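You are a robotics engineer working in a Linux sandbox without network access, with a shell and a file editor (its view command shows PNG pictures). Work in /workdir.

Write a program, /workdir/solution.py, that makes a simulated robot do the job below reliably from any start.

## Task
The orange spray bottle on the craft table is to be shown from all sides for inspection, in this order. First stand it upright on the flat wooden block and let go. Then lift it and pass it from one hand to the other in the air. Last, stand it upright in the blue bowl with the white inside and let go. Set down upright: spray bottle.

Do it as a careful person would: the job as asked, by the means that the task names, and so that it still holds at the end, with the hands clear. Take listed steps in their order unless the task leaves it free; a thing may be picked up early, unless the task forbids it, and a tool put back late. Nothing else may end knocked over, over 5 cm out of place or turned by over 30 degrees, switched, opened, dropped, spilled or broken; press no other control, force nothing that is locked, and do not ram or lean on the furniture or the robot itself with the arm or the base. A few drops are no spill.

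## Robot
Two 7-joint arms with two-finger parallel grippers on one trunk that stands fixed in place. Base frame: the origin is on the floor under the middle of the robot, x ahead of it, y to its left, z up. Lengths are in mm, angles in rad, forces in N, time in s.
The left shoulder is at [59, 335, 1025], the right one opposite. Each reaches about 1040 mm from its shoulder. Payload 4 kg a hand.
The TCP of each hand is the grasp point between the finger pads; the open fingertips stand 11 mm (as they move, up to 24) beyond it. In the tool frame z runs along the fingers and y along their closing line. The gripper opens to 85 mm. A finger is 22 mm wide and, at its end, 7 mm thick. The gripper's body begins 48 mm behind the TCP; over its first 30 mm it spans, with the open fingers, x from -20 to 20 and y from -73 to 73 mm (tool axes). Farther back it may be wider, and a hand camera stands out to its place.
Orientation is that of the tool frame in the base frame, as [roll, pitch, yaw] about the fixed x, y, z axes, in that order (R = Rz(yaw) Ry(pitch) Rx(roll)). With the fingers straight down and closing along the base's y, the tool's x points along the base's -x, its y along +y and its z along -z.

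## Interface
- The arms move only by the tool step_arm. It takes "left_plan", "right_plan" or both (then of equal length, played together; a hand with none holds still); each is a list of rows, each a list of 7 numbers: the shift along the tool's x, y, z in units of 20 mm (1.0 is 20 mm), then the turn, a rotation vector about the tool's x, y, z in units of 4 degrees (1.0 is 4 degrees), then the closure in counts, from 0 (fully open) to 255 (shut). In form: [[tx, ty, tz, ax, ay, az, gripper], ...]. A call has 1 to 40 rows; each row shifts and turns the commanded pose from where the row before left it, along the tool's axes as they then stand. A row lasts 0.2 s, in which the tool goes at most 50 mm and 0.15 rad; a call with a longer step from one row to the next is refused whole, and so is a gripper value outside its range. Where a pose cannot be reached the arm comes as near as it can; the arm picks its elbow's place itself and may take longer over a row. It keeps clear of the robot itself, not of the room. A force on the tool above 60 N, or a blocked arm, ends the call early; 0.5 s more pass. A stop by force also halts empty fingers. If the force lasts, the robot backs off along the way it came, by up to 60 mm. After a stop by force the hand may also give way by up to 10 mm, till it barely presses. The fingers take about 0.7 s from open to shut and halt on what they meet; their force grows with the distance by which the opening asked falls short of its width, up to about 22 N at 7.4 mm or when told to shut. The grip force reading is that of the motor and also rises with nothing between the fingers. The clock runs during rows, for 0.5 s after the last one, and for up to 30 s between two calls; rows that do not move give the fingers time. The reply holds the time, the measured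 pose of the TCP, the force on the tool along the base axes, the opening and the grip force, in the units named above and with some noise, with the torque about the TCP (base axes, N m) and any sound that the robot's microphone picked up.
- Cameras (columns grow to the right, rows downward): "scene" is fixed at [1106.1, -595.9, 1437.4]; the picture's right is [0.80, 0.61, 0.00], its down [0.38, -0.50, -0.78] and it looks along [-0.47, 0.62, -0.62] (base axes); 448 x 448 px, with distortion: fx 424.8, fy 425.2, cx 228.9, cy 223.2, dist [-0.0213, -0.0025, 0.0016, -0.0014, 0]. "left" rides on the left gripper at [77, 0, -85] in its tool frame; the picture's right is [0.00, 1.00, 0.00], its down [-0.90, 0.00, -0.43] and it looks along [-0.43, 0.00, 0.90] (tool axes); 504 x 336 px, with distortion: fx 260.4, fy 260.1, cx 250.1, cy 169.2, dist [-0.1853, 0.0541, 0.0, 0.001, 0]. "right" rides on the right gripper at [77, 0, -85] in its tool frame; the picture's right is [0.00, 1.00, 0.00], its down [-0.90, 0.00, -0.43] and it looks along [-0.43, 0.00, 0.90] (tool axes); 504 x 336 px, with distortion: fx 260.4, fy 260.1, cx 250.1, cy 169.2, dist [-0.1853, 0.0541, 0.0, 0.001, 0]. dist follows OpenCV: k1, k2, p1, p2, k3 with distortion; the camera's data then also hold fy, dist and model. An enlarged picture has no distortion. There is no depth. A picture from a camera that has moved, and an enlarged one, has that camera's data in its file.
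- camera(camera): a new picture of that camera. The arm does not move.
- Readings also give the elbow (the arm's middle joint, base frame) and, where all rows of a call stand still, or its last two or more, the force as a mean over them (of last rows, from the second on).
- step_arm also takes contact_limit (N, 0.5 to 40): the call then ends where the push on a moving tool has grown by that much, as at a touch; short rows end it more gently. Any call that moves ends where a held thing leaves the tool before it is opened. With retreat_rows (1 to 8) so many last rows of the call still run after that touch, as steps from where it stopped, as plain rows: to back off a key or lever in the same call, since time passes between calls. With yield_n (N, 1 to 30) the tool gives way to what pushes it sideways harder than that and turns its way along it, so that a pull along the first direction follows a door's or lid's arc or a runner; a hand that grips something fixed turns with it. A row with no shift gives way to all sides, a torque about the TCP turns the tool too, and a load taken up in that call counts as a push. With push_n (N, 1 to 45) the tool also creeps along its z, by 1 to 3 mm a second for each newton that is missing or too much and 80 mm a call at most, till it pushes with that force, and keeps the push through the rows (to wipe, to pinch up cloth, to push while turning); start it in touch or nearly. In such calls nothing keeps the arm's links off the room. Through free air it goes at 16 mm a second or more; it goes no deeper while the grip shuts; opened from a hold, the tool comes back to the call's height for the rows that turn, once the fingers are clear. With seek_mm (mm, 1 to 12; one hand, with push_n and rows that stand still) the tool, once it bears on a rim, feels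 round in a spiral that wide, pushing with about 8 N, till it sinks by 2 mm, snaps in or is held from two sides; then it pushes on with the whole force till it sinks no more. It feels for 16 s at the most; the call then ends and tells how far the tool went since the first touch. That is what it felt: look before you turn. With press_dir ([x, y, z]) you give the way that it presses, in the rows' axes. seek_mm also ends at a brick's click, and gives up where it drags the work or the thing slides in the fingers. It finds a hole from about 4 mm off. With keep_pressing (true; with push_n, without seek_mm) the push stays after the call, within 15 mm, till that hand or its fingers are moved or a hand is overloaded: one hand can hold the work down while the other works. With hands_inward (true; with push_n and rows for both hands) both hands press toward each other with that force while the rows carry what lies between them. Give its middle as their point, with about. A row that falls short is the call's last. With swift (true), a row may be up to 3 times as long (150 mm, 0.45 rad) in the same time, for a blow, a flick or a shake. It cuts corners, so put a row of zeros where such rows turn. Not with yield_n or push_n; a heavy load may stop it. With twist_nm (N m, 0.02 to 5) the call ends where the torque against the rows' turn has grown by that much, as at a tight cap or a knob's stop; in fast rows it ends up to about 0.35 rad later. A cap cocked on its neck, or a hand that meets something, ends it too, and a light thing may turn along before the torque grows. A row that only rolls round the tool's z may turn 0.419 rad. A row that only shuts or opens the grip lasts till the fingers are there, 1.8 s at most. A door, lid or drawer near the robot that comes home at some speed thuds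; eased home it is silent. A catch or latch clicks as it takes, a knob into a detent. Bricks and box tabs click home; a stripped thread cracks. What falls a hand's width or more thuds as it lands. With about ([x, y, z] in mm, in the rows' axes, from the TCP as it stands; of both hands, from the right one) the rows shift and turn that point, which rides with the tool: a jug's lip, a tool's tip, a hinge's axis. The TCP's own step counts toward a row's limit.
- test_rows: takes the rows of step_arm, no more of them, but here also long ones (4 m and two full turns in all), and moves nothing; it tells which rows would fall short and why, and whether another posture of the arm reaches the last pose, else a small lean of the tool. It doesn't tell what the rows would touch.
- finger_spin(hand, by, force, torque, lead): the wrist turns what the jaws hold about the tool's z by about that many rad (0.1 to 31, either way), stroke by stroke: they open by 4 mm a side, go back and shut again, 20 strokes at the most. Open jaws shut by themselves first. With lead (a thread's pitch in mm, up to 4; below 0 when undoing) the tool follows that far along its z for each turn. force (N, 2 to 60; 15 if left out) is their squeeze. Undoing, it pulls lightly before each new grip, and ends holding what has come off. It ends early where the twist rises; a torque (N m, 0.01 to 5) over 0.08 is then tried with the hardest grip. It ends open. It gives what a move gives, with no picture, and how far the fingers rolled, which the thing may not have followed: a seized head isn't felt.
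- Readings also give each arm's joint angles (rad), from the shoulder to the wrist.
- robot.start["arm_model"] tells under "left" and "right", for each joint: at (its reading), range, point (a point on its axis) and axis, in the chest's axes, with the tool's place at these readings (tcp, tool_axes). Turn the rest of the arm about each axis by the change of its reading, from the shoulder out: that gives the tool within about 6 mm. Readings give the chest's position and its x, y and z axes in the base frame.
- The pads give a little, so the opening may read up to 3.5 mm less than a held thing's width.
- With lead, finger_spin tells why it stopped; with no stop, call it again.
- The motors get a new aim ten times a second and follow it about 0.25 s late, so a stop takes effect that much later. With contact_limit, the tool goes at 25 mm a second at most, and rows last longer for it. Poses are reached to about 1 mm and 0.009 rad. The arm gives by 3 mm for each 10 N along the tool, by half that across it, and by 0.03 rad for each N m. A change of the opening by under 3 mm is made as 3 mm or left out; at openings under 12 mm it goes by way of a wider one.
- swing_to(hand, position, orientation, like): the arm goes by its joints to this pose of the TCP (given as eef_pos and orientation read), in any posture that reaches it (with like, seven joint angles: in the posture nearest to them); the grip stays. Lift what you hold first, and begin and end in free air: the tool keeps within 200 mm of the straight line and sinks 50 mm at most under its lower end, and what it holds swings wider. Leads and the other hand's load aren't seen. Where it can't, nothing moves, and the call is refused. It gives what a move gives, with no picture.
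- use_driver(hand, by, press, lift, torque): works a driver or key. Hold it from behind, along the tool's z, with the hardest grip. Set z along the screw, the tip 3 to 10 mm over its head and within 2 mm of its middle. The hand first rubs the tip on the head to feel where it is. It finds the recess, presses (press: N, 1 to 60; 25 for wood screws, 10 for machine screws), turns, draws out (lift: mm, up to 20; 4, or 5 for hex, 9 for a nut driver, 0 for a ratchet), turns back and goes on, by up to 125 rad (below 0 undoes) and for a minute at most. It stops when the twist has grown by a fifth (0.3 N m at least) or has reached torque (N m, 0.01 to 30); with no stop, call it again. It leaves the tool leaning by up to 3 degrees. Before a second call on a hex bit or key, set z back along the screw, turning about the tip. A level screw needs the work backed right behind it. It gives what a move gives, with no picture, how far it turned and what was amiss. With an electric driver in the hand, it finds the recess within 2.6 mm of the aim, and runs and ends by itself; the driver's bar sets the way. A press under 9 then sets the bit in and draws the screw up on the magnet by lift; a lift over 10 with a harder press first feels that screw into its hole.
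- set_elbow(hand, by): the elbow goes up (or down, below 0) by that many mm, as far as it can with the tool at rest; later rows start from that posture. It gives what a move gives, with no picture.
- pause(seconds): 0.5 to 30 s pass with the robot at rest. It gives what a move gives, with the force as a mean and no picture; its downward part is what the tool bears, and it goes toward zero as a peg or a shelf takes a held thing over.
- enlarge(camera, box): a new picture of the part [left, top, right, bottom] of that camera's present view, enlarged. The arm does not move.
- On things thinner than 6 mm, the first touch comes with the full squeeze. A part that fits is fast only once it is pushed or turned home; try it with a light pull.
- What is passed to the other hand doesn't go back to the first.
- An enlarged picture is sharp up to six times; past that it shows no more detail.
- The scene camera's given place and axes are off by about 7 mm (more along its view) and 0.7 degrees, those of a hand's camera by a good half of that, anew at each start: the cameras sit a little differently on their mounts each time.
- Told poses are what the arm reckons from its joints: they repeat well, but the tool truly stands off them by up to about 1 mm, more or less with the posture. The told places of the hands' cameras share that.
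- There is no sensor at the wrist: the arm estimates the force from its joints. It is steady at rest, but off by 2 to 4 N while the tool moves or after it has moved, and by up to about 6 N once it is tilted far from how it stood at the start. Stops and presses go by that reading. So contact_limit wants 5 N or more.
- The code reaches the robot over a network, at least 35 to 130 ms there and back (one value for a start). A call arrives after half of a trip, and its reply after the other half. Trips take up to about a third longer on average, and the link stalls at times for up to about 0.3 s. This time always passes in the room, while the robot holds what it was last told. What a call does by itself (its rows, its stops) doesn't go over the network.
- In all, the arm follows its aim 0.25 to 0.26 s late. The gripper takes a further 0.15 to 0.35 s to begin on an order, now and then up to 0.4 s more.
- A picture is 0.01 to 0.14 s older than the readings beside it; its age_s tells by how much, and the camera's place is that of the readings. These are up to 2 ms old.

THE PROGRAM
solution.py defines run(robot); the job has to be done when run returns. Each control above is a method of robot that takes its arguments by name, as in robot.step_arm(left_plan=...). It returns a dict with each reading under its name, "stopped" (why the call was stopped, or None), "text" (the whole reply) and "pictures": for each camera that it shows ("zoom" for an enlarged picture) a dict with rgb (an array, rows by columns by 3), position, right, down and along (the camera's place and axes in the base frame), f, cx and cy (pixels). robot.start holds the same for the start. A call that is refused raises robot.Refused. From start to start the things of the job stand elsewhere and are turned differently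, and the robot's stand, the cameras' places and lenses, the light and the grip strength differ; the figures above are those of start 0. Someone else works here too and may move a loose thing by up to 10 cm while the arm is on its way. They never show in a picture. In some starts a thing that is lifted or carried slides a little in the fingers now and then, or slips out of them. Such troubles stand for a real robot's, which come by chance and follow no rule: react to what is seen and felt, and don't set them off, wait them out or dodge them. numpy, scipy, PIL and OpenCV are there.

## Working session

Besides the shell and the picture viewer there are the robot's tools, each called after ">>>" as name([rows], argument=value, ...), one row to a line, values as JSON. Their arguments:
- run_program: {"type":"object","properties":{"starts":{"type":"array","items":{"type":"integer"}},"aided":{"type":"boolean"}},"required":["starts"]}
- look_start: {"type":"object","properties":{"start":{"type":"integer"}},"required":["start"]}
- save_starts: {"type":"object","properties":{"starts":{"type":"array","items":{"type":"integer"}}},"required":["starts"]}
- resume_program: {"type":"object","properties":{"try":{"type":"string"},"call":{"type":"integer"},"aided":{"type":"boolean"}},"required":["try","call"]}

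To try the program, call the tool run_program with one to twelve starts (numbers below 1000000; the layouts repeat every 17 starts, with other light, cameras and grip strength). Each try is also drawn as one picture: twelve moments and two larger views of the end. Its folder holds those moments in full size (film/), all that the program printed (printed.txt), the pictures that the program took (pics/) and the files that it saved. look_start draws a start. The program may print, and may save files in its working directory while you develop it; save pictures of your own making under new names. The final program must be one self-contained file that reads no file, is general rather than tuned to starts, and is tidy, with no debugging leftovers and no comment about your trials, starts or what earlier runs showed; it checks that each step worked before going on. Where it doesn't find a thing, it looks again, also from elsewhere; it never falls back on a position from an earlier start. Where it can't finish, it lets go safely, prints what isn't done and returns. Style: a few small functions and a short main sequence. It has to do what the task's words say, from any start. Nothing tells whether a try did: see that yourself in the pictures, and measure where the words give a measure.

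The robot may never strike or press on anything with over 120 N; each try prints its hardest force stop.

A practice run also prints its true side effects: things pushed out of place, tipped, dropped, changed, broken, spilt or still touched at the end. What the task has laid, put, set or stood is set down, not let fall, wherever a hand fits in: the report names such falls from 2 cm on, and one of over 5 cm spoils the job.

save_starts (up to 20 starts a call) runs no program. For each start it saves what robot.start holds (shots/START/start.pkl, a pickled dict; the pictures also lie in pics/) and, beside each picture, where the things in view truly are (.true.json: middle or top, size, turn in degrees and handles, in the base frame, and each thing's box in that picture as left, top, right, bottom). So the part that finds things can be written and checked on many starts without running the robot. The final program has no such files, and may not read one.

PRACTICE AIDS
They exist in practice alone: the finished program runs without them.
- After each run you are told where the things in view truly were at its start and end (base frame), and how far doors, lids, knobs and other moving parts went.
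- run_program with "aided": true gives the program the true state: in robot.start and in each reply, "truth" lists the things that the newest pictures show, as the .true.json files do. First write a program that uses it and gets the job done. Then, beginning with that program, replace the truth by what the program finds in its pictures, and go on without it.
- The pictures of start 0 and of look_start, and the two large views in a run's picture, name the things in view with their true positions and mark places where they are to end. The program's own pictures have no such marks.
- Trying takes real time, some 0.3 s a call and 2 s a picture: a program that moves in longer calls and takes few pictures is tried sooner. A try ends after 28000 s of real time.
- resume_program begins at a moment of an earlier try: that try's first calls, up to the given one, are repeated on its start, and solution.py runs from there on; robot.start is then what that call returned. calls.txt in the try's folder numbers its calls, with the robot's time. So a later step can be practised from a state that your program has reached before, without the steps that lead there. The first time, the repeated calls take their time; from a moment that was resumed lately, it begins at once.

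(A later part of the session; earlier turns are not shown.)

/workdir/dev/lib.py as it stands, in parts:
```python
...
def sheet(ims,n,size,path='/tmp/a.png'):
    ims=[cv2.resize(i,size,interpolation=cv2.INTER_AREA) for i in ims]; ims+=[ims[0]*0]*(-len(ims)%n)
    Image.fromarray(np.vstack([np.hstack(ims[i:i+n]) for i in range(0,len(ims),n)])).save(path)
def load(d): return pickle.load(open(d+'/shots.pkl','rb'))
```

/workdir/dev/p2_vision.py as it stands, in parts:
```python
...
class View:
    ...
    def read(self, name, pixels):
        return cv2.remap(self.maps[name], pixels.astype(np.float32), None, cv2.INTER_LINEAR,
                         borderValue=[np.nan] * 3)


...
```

View /tmp/a.png

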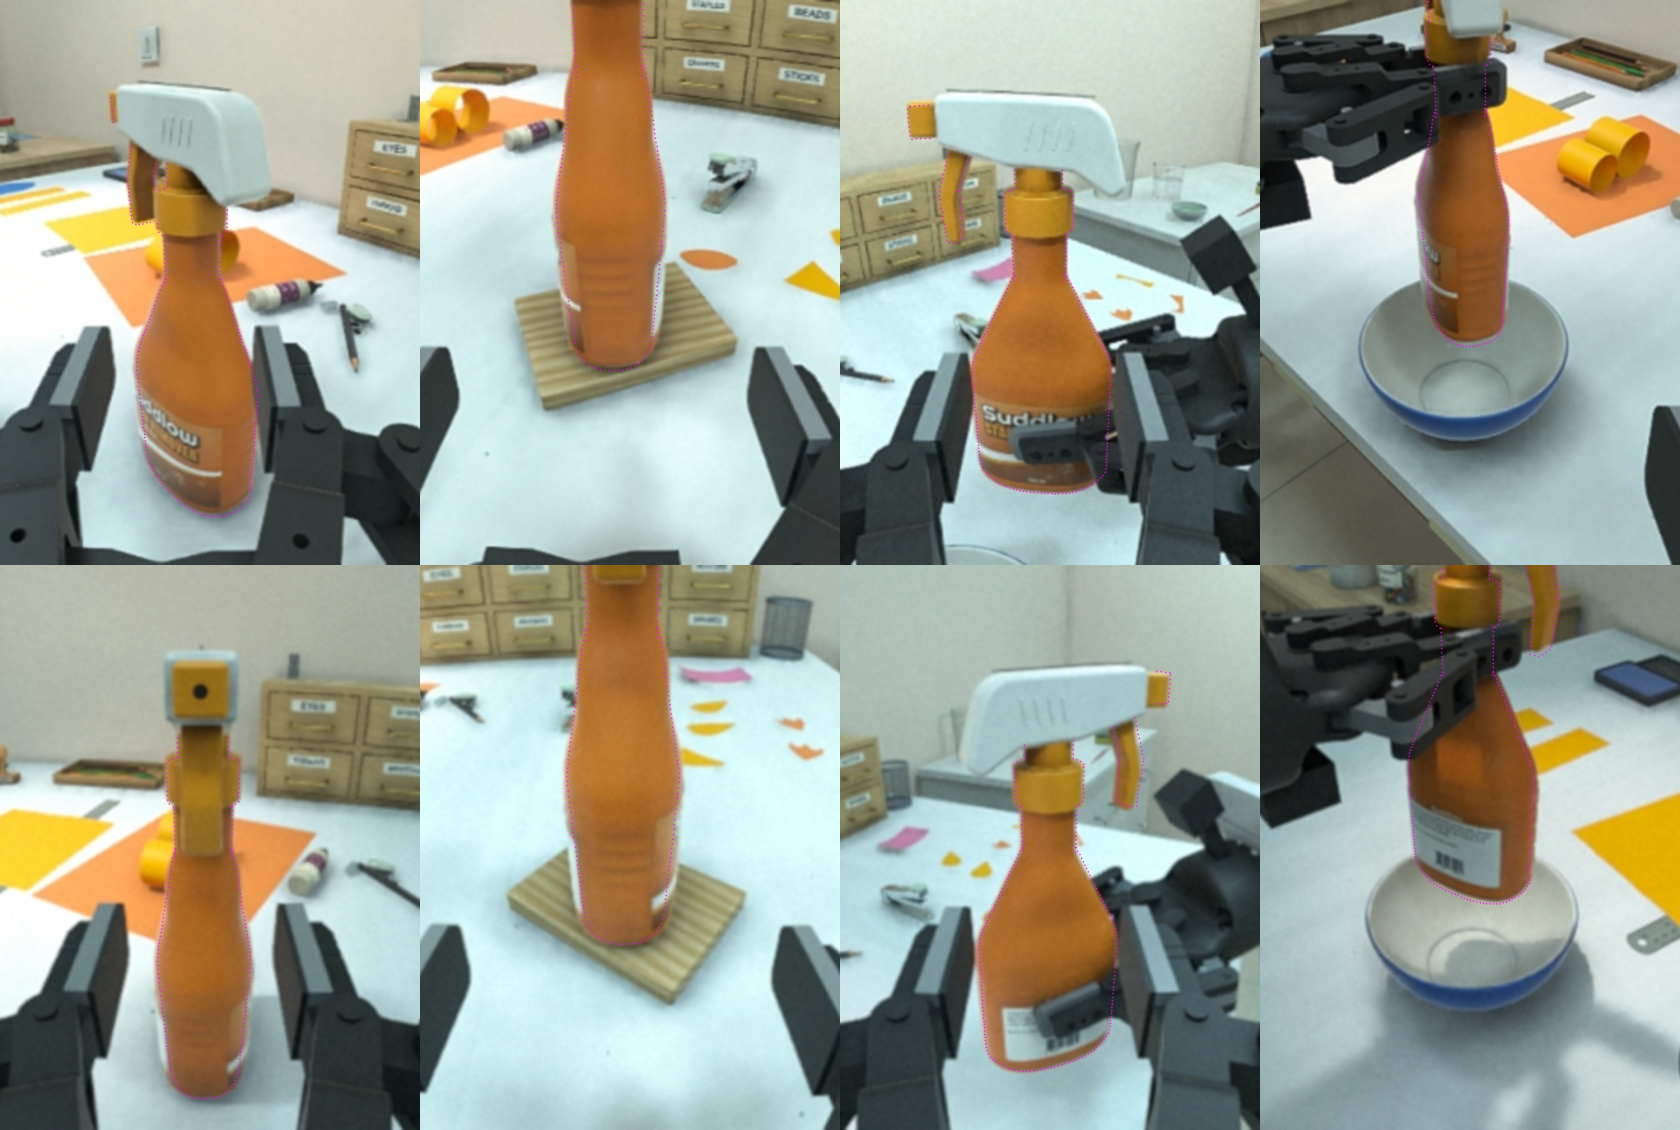

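```bash
cd /workdir; ls; ls dev runs; cat dev/p1_geometry.py; cat dev/p2_vision.py
```

```text
dev
pics
runs
shots
solution.py
start0
dev:
aided.py
base0.py
kin.py
lib.py
p1_geometry.py
p2_vision.py

runs:
002_start9
003_start11
004_start9
005_start9
006_start0
006_start11
006_start5
006_start7
007_start1
007_start10
007_start12
007_start13
007_start14
007_start15
007_start2
007_start3
007_start4
007_start6
007_start8
007_start9
008_start13
008_start14
008_start2
009_start8
010_start13
010_start2
"""Stand the spray bottle on the block, pass it between the hands, stand it in the bowl.

Lengths are in mm, angles in degrees, poses are 4 x 4 matrices in the base frame.
A thing's frame has its origin in the middle of its foot; the bottle's x is its nozzle's way.
"""
from collections import namedtuple
from itertools import product

import cv2
import numpy as np
from numpy.linalg import inv, norm
from scipy.spatial.transform import Rotation

TABLE = 760.0
BLOCK_HEIGHT, BOWL_HEIGHT, BOWL_RADIUS, BOWL_SEAT = 14.0, 68.0, 75.0, 11.0


# ---------------------------------------------------------------- poses

def rigid(shift=(0, 0, 0), turn=(0, 0, 0)):
    pose = np.eye(4)
    pose[:3, :3] = cv2.Rodrigues(np.radians(np.array(turn, float)))[0]
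    pose[:3, 3] = shift
    return pose


def upright(place, yaw=0.0):
    return rigid(place, (0, 0, yaw))


def pointing(place, yaw, dip=0.0):
    """Tool pose with the camera on top, pointing along yaw and dip below the level."""
    return upright(place, yaw) @ rigid(turn=(0, 90 + dip, 0)) @ rigid(turn=(0, 0, 180))


def raised(pose, by):
    return rigid((0, 0, by)) @ pose


def backed(pose, by):
    return pose @ rigid((0, 0, -by))


def placed(pose, points):
    return np.asarray(points) @ pose[:3, :3].T + pose[:3, 3]


def heading(vector):
    return np.degrees(np.arctan2(vector[1], vector[0]))


def tilt(pose):
    return np.degrees(np.arccos(np.clip(pose[2, 2], -1, 1)))


def turn_between(a, b):
    return Rotation.from_matrix(a[:3, :3].T @ b[:3, :3]).as_rotvec(degrees=True)


def apart(a, b):
    return norm(a[:2, 3] - b[:2, 3])


# ---------------------------------------------------------------- shapes

def rings(*sections):
    """Corner points of a convex solid from its oval sections (z, half length, half width)."""
    t = np.linspace(0, 2 * np.pi, 32, endpoint=False)
    return np.vstack([np.c_[a * np.cos(t), b * np.sin(t), z + 0 * t] for z, a, b in sections])


def slab(ys, *side_view):
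    return np.array([(x, y, z) for x, z in side_view for y in ys], float)


def box(xs, ys, zs):
    return np.array(list(product(xs, ys, zs)), float)


# parts: convex solids of that colour (side +1) or surrounded by it (-1); covers only hide them.
Shape = namedtuple("Shape", "colour side parts covers")
BOTTLE = Shape("orange", 1, [
    rings((0, 36, 22.5), (5, 39.5, 25.5), (76, 40, 26), (88, 38, 25), (136, 13.5, 13.5)),
    rings((134, 13.2, 13.2), (163, 13.2, 13.2)),
    rings((163, 16, 16), (182, 16, 16)),
    rings((182, 10.5, 10.5), (196, 10.5, 10.5)),
    slab((-8, 8), (46, 207), (46, 223), (59, 207), (59, 223)),
    slab((-5.5, 5.5), (31, 201), (40, 201), (46, 178), (45, 157), (38, 157)),
], [slab((-13, 13), (45, 225), (-24, 222), (-39, 185), (-33, 182), (45, 205))])
BLOCK = Shape("wood", 1, [box((-55, 55), (-40, 40), (0, BLOCK_HEIGHT))], [])
BOWL = Shape("blue", -1, [rings((67, 73.5, 73.5))], [])
PAD = (-10.5, -40), (10.5, -40), (10.5, 9), (8.5, 11), (-8.5, 11), (-10.5, 9)
FINGERTIPS = Shape("dark", 1, [slab((42.5, 50), *PAD), slab((-42.5, -50), *PAD)], [
    box((0, 20), (46, 70), (-40, 2)), box((0, 20), (-46, -70), (-40, 2)),
    box((-12, 0), (-60, 60), (-45, -24))])


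# ---------------------------------------------------------------- seeing

def ramp(value, zero, one):
    return np.clip((value - zero) / (one - zero), 0, 1)


def white_point(rgb):
    """The table's colour in this picture: the coolest of the light, plain pixels."""
    rgb = rgb[::3, ::3].reshape(-1, 3)
    plain = rgb[(np.ptp(rgb, axis=1) < 0.3 * rgb.max(1)) & (rgb.min(1) > 90) & (rgb.max(1) < 250)]
    if len(plain) < 100:
        return np.full(3, 180, np.float32)
    cool = plain[:, 2] / plain[:, 0]
    return np.median(plain[cool >= np.median(cool)], axis=0)


def colour_maps(rgb):
    """How orange, wooden, blue and dark each pixel is (0 to 1); NaN where a gripper hides it."""
    r, g, b = np.moveaxis(rgb / white_point(rgb) + 0.02, 2, 0)
    light = np.maximum(np.maximum(r, g), b)
    warm, hue = (r - b) / r, (g - b) / np.maximum(r - b, 0.01)
    wood = ramp(warm, 0.15, 0.3) * ramp(warm, 0.74, 0.62) * ramp(hue, 0.42, 0.55)
    maps = {"orange": ramp(warm, 0.45, 0.7) * ramp(hue, 0.72, 0.6),
            "wood": cv2.morphologyEx(wood, cv2.MORPH_OPEN, np.ones((5, 5))),
            "blue": ramp((b - g) / b, 0.04, 0.3)}
    hidden = (light < 0.4) & (np.abs(r - b) < 0.3 * light)
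    for values in maps.values():
        values[hidden] = np.nan
    maps["dark"] = ramp(light, 0.9, 0.25)
    return maps


class View:
    """A picture with its camera; mount is the camera's shift from its told place."""

    def __init__(self, picture, mount):
        self.axes = np.array([picture["right"], picture["down"], picture["along"]])
        self.eye = picture["position"] + mount @ self.axes
        self.focal = np.array([picture["f"], picture.get("fy", picture["f"])])
        self.centre = np.array([picture["cx"], picture["cy"]])
        self.lens = picture.get("dist", np.zeros(5))
        rgb = cv2.GaussianBlur(picture["rgb"].astype(np.float32), (0, 0), 0.6)
        self.maps = dict(colour_maps(rgb), rgb=rgb)

    def project(self, points):
        x, y, z = np.moveaxis((points - self.eye) @ self.axes.T, -1, 0)
        x, y = np.clip(np.array([x, y]) / np.maximum(z, 1), -3, 3)
        k1, k2, p1, p2, k3 = self.lens
        r2 = x * x + y * y
        gain = 1 + r2 * (k1 + r2 * (k2 + r2 * k3)) + 2 * p1 * y + 2 * p2 * x
        return np.stack([x * gain + p2 * r2, y * gain + p1 * r2], -1) * self.focal + self.centre

    def scale(self, points):
        """Pixels per mm at these points."""
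        return self.focal[0] / np.maximum((points - self.eye) @ self.axes[2], 20)

    def read(self, name, pixels):
        return cv2.remap(self.maps[name], pixels.astype(np.float32), None, cv2.INTER_LINEAR,
                         borderValue=[np.nan] * 3)


def outline(view, shape, pose):
    """Points every 2 mm on the shape's visible outline, their pixels and outward normals."""
    hulls, found = [], []
    for part in shape.parts + shape.covers:
        corners = placed(pose, part)
        pixels = view.project(corners)
        loop = cv2.convexHull(pixels.astype(np.float32), returnPoints=False)[:, 0]
        loop = np.append(loop, loop[0])
        sides = np.diff(pixels[loop], axis=0)
        normals = sides[:, ::-1] * (1, -1) / (norm(sides, axis=1)[:, None] + 1e-9)
        hulls.append((corners[loop], norm(sides, axis=1), normals, (normals * pixels[loop[1:]]).sum(1)))
    for i, (corners, lengths, normals, _) in enumerate(hulls[:len(shape.parts)]):
        scale = view.scale(corners.mean(0))
        along = np.append(0, np.cumsum(lengths))
        at = np.arange(scale, along[-1], 2 * scale)
        points = np.stack([np.interp(at, along, c) for c in corners.T], -1)
        pixels, normal = view.project(points), normals[np.searchsorted(along, at) - 1]
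        free = np.ones(len(at), bool)
        for _, _, faces, offsets in hulls[:i] + hulls[i + 1:]:
            free &= ((pixels + 1.5 * scale * normal) @ faces.T > offsets).any(1)
        found.append(np.c_[points, pixels, normal][free])
    return np.split(np.vstack(found), [3, 5], axis=1)


def edges(view, shape, pose, reach):
    """For each outline point, how far (mm) the nearest fitting colour edge lies, and how clear it is."""
    points, pixels, normals = outline(view, shape, pose)
    if not len(points):
        return points, normals, np.zeros(0), np.zeros(0)
    scale = view.scale(points)
    span = max(reach * scale.mean(), 2.5)
    step = span / 14
    gap = int(np.ceil(max(1.8, 1.2 * scale.mean()) / step))
    offsets = np.arange(-14 - gap, 15 + gap) * step
    lines = pixels[:, None] + offsets[:, None] * normals[:, None]
    colour, rgb = view.read(shape.colour, lines), view.read("rgb", lines)
    near = np.lib.stride_tricks.sliding_window_view(colour, gap + 1, axis=1)
    inner, outer = (near[:, :29], near[:, gap:])[::shape.side]
    contrast = np.nan_to_num(inner.max(2) - outer.min(2))
    slope = np.nan_to_num(norm(np.gradient(rgb, axis=1), axis=2))[:, gap:-gap]
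    offsets = offsets[gap:-gap]
    response = np.maximum(contrast, 0) * slope
    best = (response * (1 - 0.6 * (offsets / span) ** 2)).argmax(1)
    peak = response ** 2 * (np.abs(offsets - offsets[best, None]) <= max(1.5, 1.1 * step)) + 1e-9
    return points, normals, peak @ offsets / peak.sum(1) / scale, ramp(contrast[range(len(best)), best], 0.08, 0.5)


def fit(views, shape, pose, slack, reaches=(14, 10, 7, 5, 3, 3, 2)):
    """Move a shape until its outline lies on the pictures' edges.

    slack tells how freely it may shift along and turn about x, y and z.
    Returns the pose and, for each view, the share of the outline that was found there.
    """
    middle = np.vstack(shape.parts).mean(0)
    slack, moved = np.array(slack, float), np.zeros(6)
    for reach in reaches:
        pivot = placed(pose, middle)
        rows, shares = [], []
        for view in views:
            points, normals, miss, clear = edges(view, shape, pose, reach)
            rates = np.stack([((view.project(points + axis) - view.project(points)) * normals).sum(1)
                              for axis in np.eye(3)], -1) / view.scale(points)[:, None]
            weight = clear / (1 + norm(pivot - view.eye) / 100) ** 2
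            rows.append(np.c_[rates, np.radians(np.cross(points - pivot, rates)), miss, weight])
            shares.append(clear.sum() / max(len(clear), 1))
        rows = np.vstack(rows)
        rates, miss, step = rows[:, :6] * slack, rows[:, 6], np.zeros(6)
        for width in (1, 0.5, 0.3, 0.3):
            weight = rows[:, 7] / (1 + ((miss - rates @ step) / (width * reach)) ** 2)
            step = np.linalg.solve(rates.T * weight @ rates + np.eye(6), rates.T * weight @ miss - moved)
        moved += step
        pose = rigid(pivot + (step * slack)[:3], (step * slack)[3:]) @ rigid(-pivot) @ pose
    return pose, np.array(shares)


def mount_error(view, tool):
    """How far a hand's camera sits from its told place, from where it sees its open fingertips."""
    pose, share = fit([view], FINGERTIPS, tool, (8, 8, 8, 0, 0, 0), (12, 9, 6, 4, 3, 2, 1.5, 1))
    return view.axes @ (tool[:3, 3] - pose[:3, 3]), share[0]
```

```bash
cd /workdir; cat dev/aided.py; cat dev/kin.py; cat dev/lib.py
```

```text
import pickle, time
import numpy as np, cv2
from scipy.spatial.transform import Rotation as Rot
TABLE=760.
SH={'left':np.array([59,335,1025.]),'right':np.array([59,-335,1025.])}
def T(p=(0,0,0),rv=(0,0,0)):
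    M=np.eye(4); M[:3,:3]=cv2.Rodrigues(np.array(rv,float))[0]; M[:3,3]=p; return M
def Z(p,deg): return T(p,(0,0,np.radians(deg)))
def aim(p,az,pitch=0): return Z(p,az)@T(rv=(0,np.radians(90+pitch),0))@Z((0,0,0),180)
inv=np.linalg.inv
def up(M,d): return T((0,0,d))@M
def back(M,d): return M@T((0,0,-d))
def head(v): return np.degrees(np.arctan2(v[1],v[0]))
def wrap(a): return (a+180)%360-180
def neck(az): return back(aim((0,0,150.5),az),5)
def body(az): return back(aim((0,0,52),az,12),6)
def strain(h,M):
    w=back(M,309)[:3,3]-SH[h]; d=np.linalg.norm(w)
    bend=abs(wrap(head(M[:3,2])-head(w)))
    if not 330<d<722 or bend>100: return np.inf
    return (bend/70)**2+max(0,d-680)/40
class A:
    def __init__(s,robot): s.robot=robot; s.r=robot.start; s.g={'left':0,'right':0}; s.shots=[]; s.tr={}; s.note(s.r)
    def note(s,r):
        for t in r.get('truth',[]):
            if t['name'] in('small spray bottle','wooden base','cereal bowl','small spray bottle trigger'): s.tr[t['name']]=t
    def tool(s,h):
        M=T(s.r[h+'_eef_pos']); M[:3,:3]=Rot.from_euler('xyz',s.r[h+'_orientation']).as_matrix(); return M
    def log(s,tag,h):
        s.note(s.r); b=s.tr['small spray bottle']
        print(tag,h[0],s.r['t'],np.round(s.r[h+'_eef_pos']),'op',s.r[h+'_opening'],'gf',s.r[h+'_grip_force'],'F',s.r[h+'_contact_force'],'B',b['centre'],b['yaw'],b['tilt'],'rel',np.round(inv(s.tool(h))@[*b['centre'],1])[:3],s.r[h+'_joint angles'],s.r['stopped'] or '',[l for l in s.r['text'].split('\n') if not l.startswith(('t:','left','right','chest','stop'))] or '')
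    def go(s,h,M,step=30,turn=.1,tag='go',**k):
        A0=s.tool(h); rv=Rot.from_matrix(A0[:3,:3].T@M[:3,:3]).as_rotvec(); d=M[:3,3]-A0[:3,3]
        n=int(min(40,max(1,np.ceil(np.linalg.norm(d)/step),np.ceil(np.linalg.norm(rv)/turn))))
        rr=[[*map(float,(A0@T(rv=rv*i/n))[:3,:3].T@d/n/20),*map(float,np.degrees(rv)/n/4),s.g[h]] for i in range(n)]
        s.r=s.robot.step_arm(**{h+'_plan':rr},**k); s.log(tag+' e%.1f'%np.linalg.norm(s.tool(h)[:3,3]-M[:3,3]),h)
    def grip(s,h,w):
        s.g[h]=int(255-3*w); s.r=s.robot.step_arm(**{h+'_plan':[[0,0,0,0,0,0,s.g[h]]]*2}); s.log('grip',h)
    def swing(s,h,M):
        k=dict(hand=h,position=M[:3,3].tolist(),orientation=Rot.from_matrix(M[:3,:3]).as_euler('xyz').tolist())
        try: s.r=s.robot.swing_to(like=[0,.1,0,2.2,0,-.5,0],**k)
        except s.robot.Refused as e: print('REFUSED',e); s.r=s.robot.swing_to(**k)
        print('swing',s.r['t'],s.r[h+'_joint angles'])
    def snap(s,c,tag,at=None,rad=130):
        r=s.robot.camera(camera=c); s.note(r); P=r['pictures'][c]
        if at is not None:
            v=np.array(at)-P['position']; z=v@P['along']; u=np.array([v@P['right'],v@P['down']])/z; r2=min(u@u,1.5); u=u*(1+P['dist'][0]*r2+P['dist'][1]*r2*r2)*P['f']+[P['cx'],P['cy']]; q=rad*P['f']/z
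            H,W=P['rgb'].shape[:2]; box=np.clip([*(u-q),*(u+q)],0,[W,H,W,H]).astype(int).tolist()
            try: r=s.robot.enlarge(camera=c,box=box); s.note(r); P=r['pictures']['zoom']
            except s.robot.Refused as e: print('zoom refused',e); return
        s.shots.append(dict(tag=tag,cam=c,pic=dict(P),truth=dict(s.tr),tool={h:s.tool(h) for h in SH},opening={h:s.r[h+'_opening'] for h in SH}))
    def bottle(s):
        b=s.tr['small spray bottle']; return Z([*b['centre'][:2],b['centre'][2]-112.4],b['yaw']+180)@T((-9.5,0,0))
HOME={'right':aim((560,-230,1120),8,30),'left':aim((560,270,1120),-4,30)}
def job(a):
    for h in HOME: a.swing(h,HOME[h])
    for c in ('left','right','scene'): a.snap(c,'home')
    for c in ('left','right','scene'): a.snap(c,'homez',a.tr['small spray bottle']['centre'])
    for it in range(3):
        B=a.bottle(); K=np.array(a.tr['wooden base']['centre']); K[2]=774
        opts=[]
        for h in SH:
            for az in [*range(-90,91,10),180]:
                G=neck(az); c=strain(h,B@G)+strain(h,back(B@G,90))*.01+(h=='left')*2+(az==180)*.3
                for yaw in range(0,360,10):
                    for side in (0,180): opts.append((c+strain(h,Z(K,yaw)@G)+strain('right',Z(K,yaw)@body(side))+.01*strain('right',back(Z(K,yaw)@body(side),90)),h,az,yaw,side))
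        c,h,az,yaw,side=min(opts); print('plan',min(opts)); G=neck(az)
        a.grip(h,43)
        a.go(h,up(back(B@G,100),140)); a.go(h,back(B@G,100)); a.snap(h,'pre')
        if np.linalg.norm(a.bottle()[:3,3]-B[:3,3])<4: break
        print('MOVED'); a.go(h,up(a.tool(h),140))
    o='left' if h=='right' else 'right'
    a.go(h,B@G,step=12); a.grip(h,0); a.go(h,up(B@G,40),step=10,tag='lift'); a.snap(h,'held')
    a.go(h,up(Z(K,yaw)@G,26),step=20,tag='carry')
    for c in (o,'scene'): a.snap(c,'overblock',K+[0,0,90],170)
    K2=np.array(a.tr['wooden base']['centre']); K2[2]=774
    if np.linalg.norm(K2-K)>3: print('MOVED block'); K=K2; a.go(h,up(Z(K,yaw)@G,26),step=20)
    a.go(h,up(Z(K,yaw)@G,-1),step=3,tag='down'); a.grip(h,43); a.go(h,back(a.tool(h),100),step=12)
    if h=='left': a.go(h,up(a.tool(h),140)); a.go(h,HOME[h])
    h='right'; a.snap('scene','onblock',K+[0,0,90],170); B=a.bottle(); G=body(side)
    if a.tr['small spray bottle']['tilt']>20: return
    a.go(h,up(a.tool(h),140)); a.grip(h,85); a.go(h,up(back(B@G,110),200)); a.go(h,back(B@G,110)); a.snap(h,'prebody')
    B=a.bottle(); a.go(h,back(B@G,80)); a.go(h,B@G,step=12); a.grip(h,0); a.go(h,up(B@G,86),step=15,tag='lift')
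    Hd=Z((800,-30,860),45-side); a.go(h,Hd@G,step=20,tag='carry')
    az=-85 if side==0 else 70; G2=neck(az)
    a.grip('left',43); a.go('left',back(Hd@G2,110))
    a.snap('left','hand'); a.snap('right','hand'); a.snap('scene','hand',Hd[:3,3]+[0,0,110],170)
    if a.tr['small spray bottle']['tilt']>20: return
    B=a.bottle(); a.go('left',back(B@G2,70)); a.go('left',B@G2,step=12); a.grip('left',0); a.snap('scene','both',Hd[:3,3]+[0,0,110],170); a.grip('right',85); a.go('right',back(a.tool('right'),110),step=15); a.go('right',HOME['right'])
    h='left'; a.snap(h,'held'); W=np.array(a.tr['cereal bowl']['centre']); W[2]=768
    yaw=head(W-SH[h])-az
    a.go(h,up(Z(W,yaw)@G2,92),step=20,tag='carry')
    azr=head(W-SH['right'])+15; a.go('right',back(aim(W+[0,0,190],azr,15),260))
    a.snap('right','overbowl',W+[0,0,110],170); a.snap('scene','overbowl',W+[0,0,130],190)
    W2=np.array(a.tr['cereal bowl']['centre']); W2[2]=768
    if np.linalg.norm(W2-W)>3: print('MOVED bowl'); W=W2; a.go(h,up(Z(W,yaw)@G2,92),step=20)
    a.go(h,up(Z(W,yaw)@G2,20),step=12); a.go(h,up(Z(W,yaw)@G2,-6),step=2,contact_limit=6,tag='down'); a.grip(h,43); a.go(h,back(a.tool(h),100),step=12)
    a.snap('left','end'); a.snap('right','end'); a.snap('scene','end',W+[0,0,100],170); a.go(h,HOME[h])
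def run(robot):
    a=A(robot); t=time.time()
    try: job(a)
    finally: pickle.dump(a.shots,open('shots.pkl','wb')); print('real',time.time()-t); print(' '*3000)
import numpy as np, pickle
from scipy.spatial.transform import Rotation as Rot
import cv2
def rod(v): return cv2.Rodrigues(np.asarray(v,float))[0]
class Kin:
    def __init__(s,start,h):
        m=start['arm_model'][h]; C=np.array(start['chest axes']).T; o=np.array(start['chest position'])
        s.q0=np.array(m['at']); s.lim=np.array(m['range']); s.pt=np.array(m['point'])@C.T+o; s.ax=np.array(m['axis'])@C.T
        s.ax/=np.linalg.norm(s.ax,axis=1)[:,None]
        s.tcp=C@m['tcp']+o; s.R=C@np.array(m['tool_axes']).T
    def fk(s,q):
        R=np.eye(3);t=np.zeros(3);P=[];A=[]
        for p,a,d in zip(s.pt,s.ax,q-s.q0):
            P.append(R@p+t);A.append(R@a); Q=rod(a*d); t=t+R@(p-Q@p); R=R@Q
        return R@s.tcp+t,R@s.R,np.array(P),np.array(A)
    def ik(s,p,R,q,n=60):
        q=np.array(q,float)
        for i in range(n):
            x,X,P,A=s.fk(q)
            e=np.r_[(p-x)/300,Rot.from_matrix(R@X.T).as_rotvec()]
            if np.linalg.norm(e)<2e-3: return q,True
            J=np.vstack([np.cross(A,x-P).T/300,A.T])
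            d=J.T@np.linalg.solve(J@J.T+.003*np.eye(6),e)
            q=np.clip(q+d/max(1,np.abs(d).max()/.4),s.lim[:,0]+.03,s.lim[:,1]-.03)
        return q,False
def frame(az,pitch=0.):
    z=np.array([np.cos(az)*np.cos(pitch),np.sin(az)*np.cos(pitch),-np.sin(pitch)])
    y=np.array([np.sin(az),-np.cos(az),0.])
    return np.column_stack([np.cross(y,z),y,z])
if __name__=='__main__':
    st=pickle.load(open('shots/0/start.pkl','rb'))
    for h in ['left','right']:
        k=Kin(st,h); x,X,P,A=k.fk(np.zeros(7)); print(h,x.round(),X.round(2),P.round(),A.round(2),sep='\n')
    for s in range(17):
        d=pickle.load(open(f'shots/{s}/start.pkl','rb')); print(d['left_joint angles'],d['right_joint angles'],d['left_orientation'],d['right_orientation'])
import pickle,glob,sys,time
from PIL import Image
for f in ('p1_geometry','p2_vision'): exec(open(f'/workdir/dev/{f}.py').read())
np.set_printoptions(suppress=True,precision=2,linewidth=160)
def true_bottle(tr):
    b=tr['small spray bottle']; return upright([*b['centre'][:2],b['centre'][2]-112.3],b['yaw']+180)@rigid((-9.5,0,0))
def true_block(tr): b=tr['wooden base']; return upright([*b['centre'][:2],760],b['yaw'])
def true_bowl(tr): b=tr['cereal bowl']; return upright([*b['centre'][:2],760],0)
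def draw(view,shape,pose,im=None,k=2,col=(255,0,255)):
    if im is None: im=cv2.resize(view.maps['rgb'].clip(0,255).astype('u1'),None,fx=k,fy=k,interpolation=cv2.INTER_CUBIC)
    p,u,n=outline(view,shape,pose)
    for a in u: cv2.circle(im,tuple(np.round((a+.5)*k-.5).astype(int).tolist()),1,col,-1)
    return im
def sheet(ims,n,size,path='/tmp/a.png'):
    ims=[cv2.resize(i,size,interpolation=cv2.INTER_AREA) for i in ims]; ims+=[ims[0]*0]*(-len(ims)%n)
    Image.fromarray(np.vstack([np.hstack(ims[i:i+n]) for i in range(0,len(ims),n)])).save(path)
def load(d): return pickle.load(open(d+'/shots.pkl','rb'))
```

```bash
cd /workdir; ls runs/007_start11 runs/007_start11/pics | head -50; nproc; cat > /tmp/s.py <<'E'
exec(open('/workdir/dev/lib.py').read())
ims=[]
for d in ['runs/006_start11','runs/007_start2','runs/007_start13']:
    for s in load(d):
        if s['tag']=='home': ims.append(s['pic']['rgb'])
sheet(ims,3,(504,380))
E
python /tmp/s.py
```

```text
2ls: cannot access 'runs/007_start11': No such file or directory
ls: cannot access 'runs/007_start11/pics': No such file or directory
```

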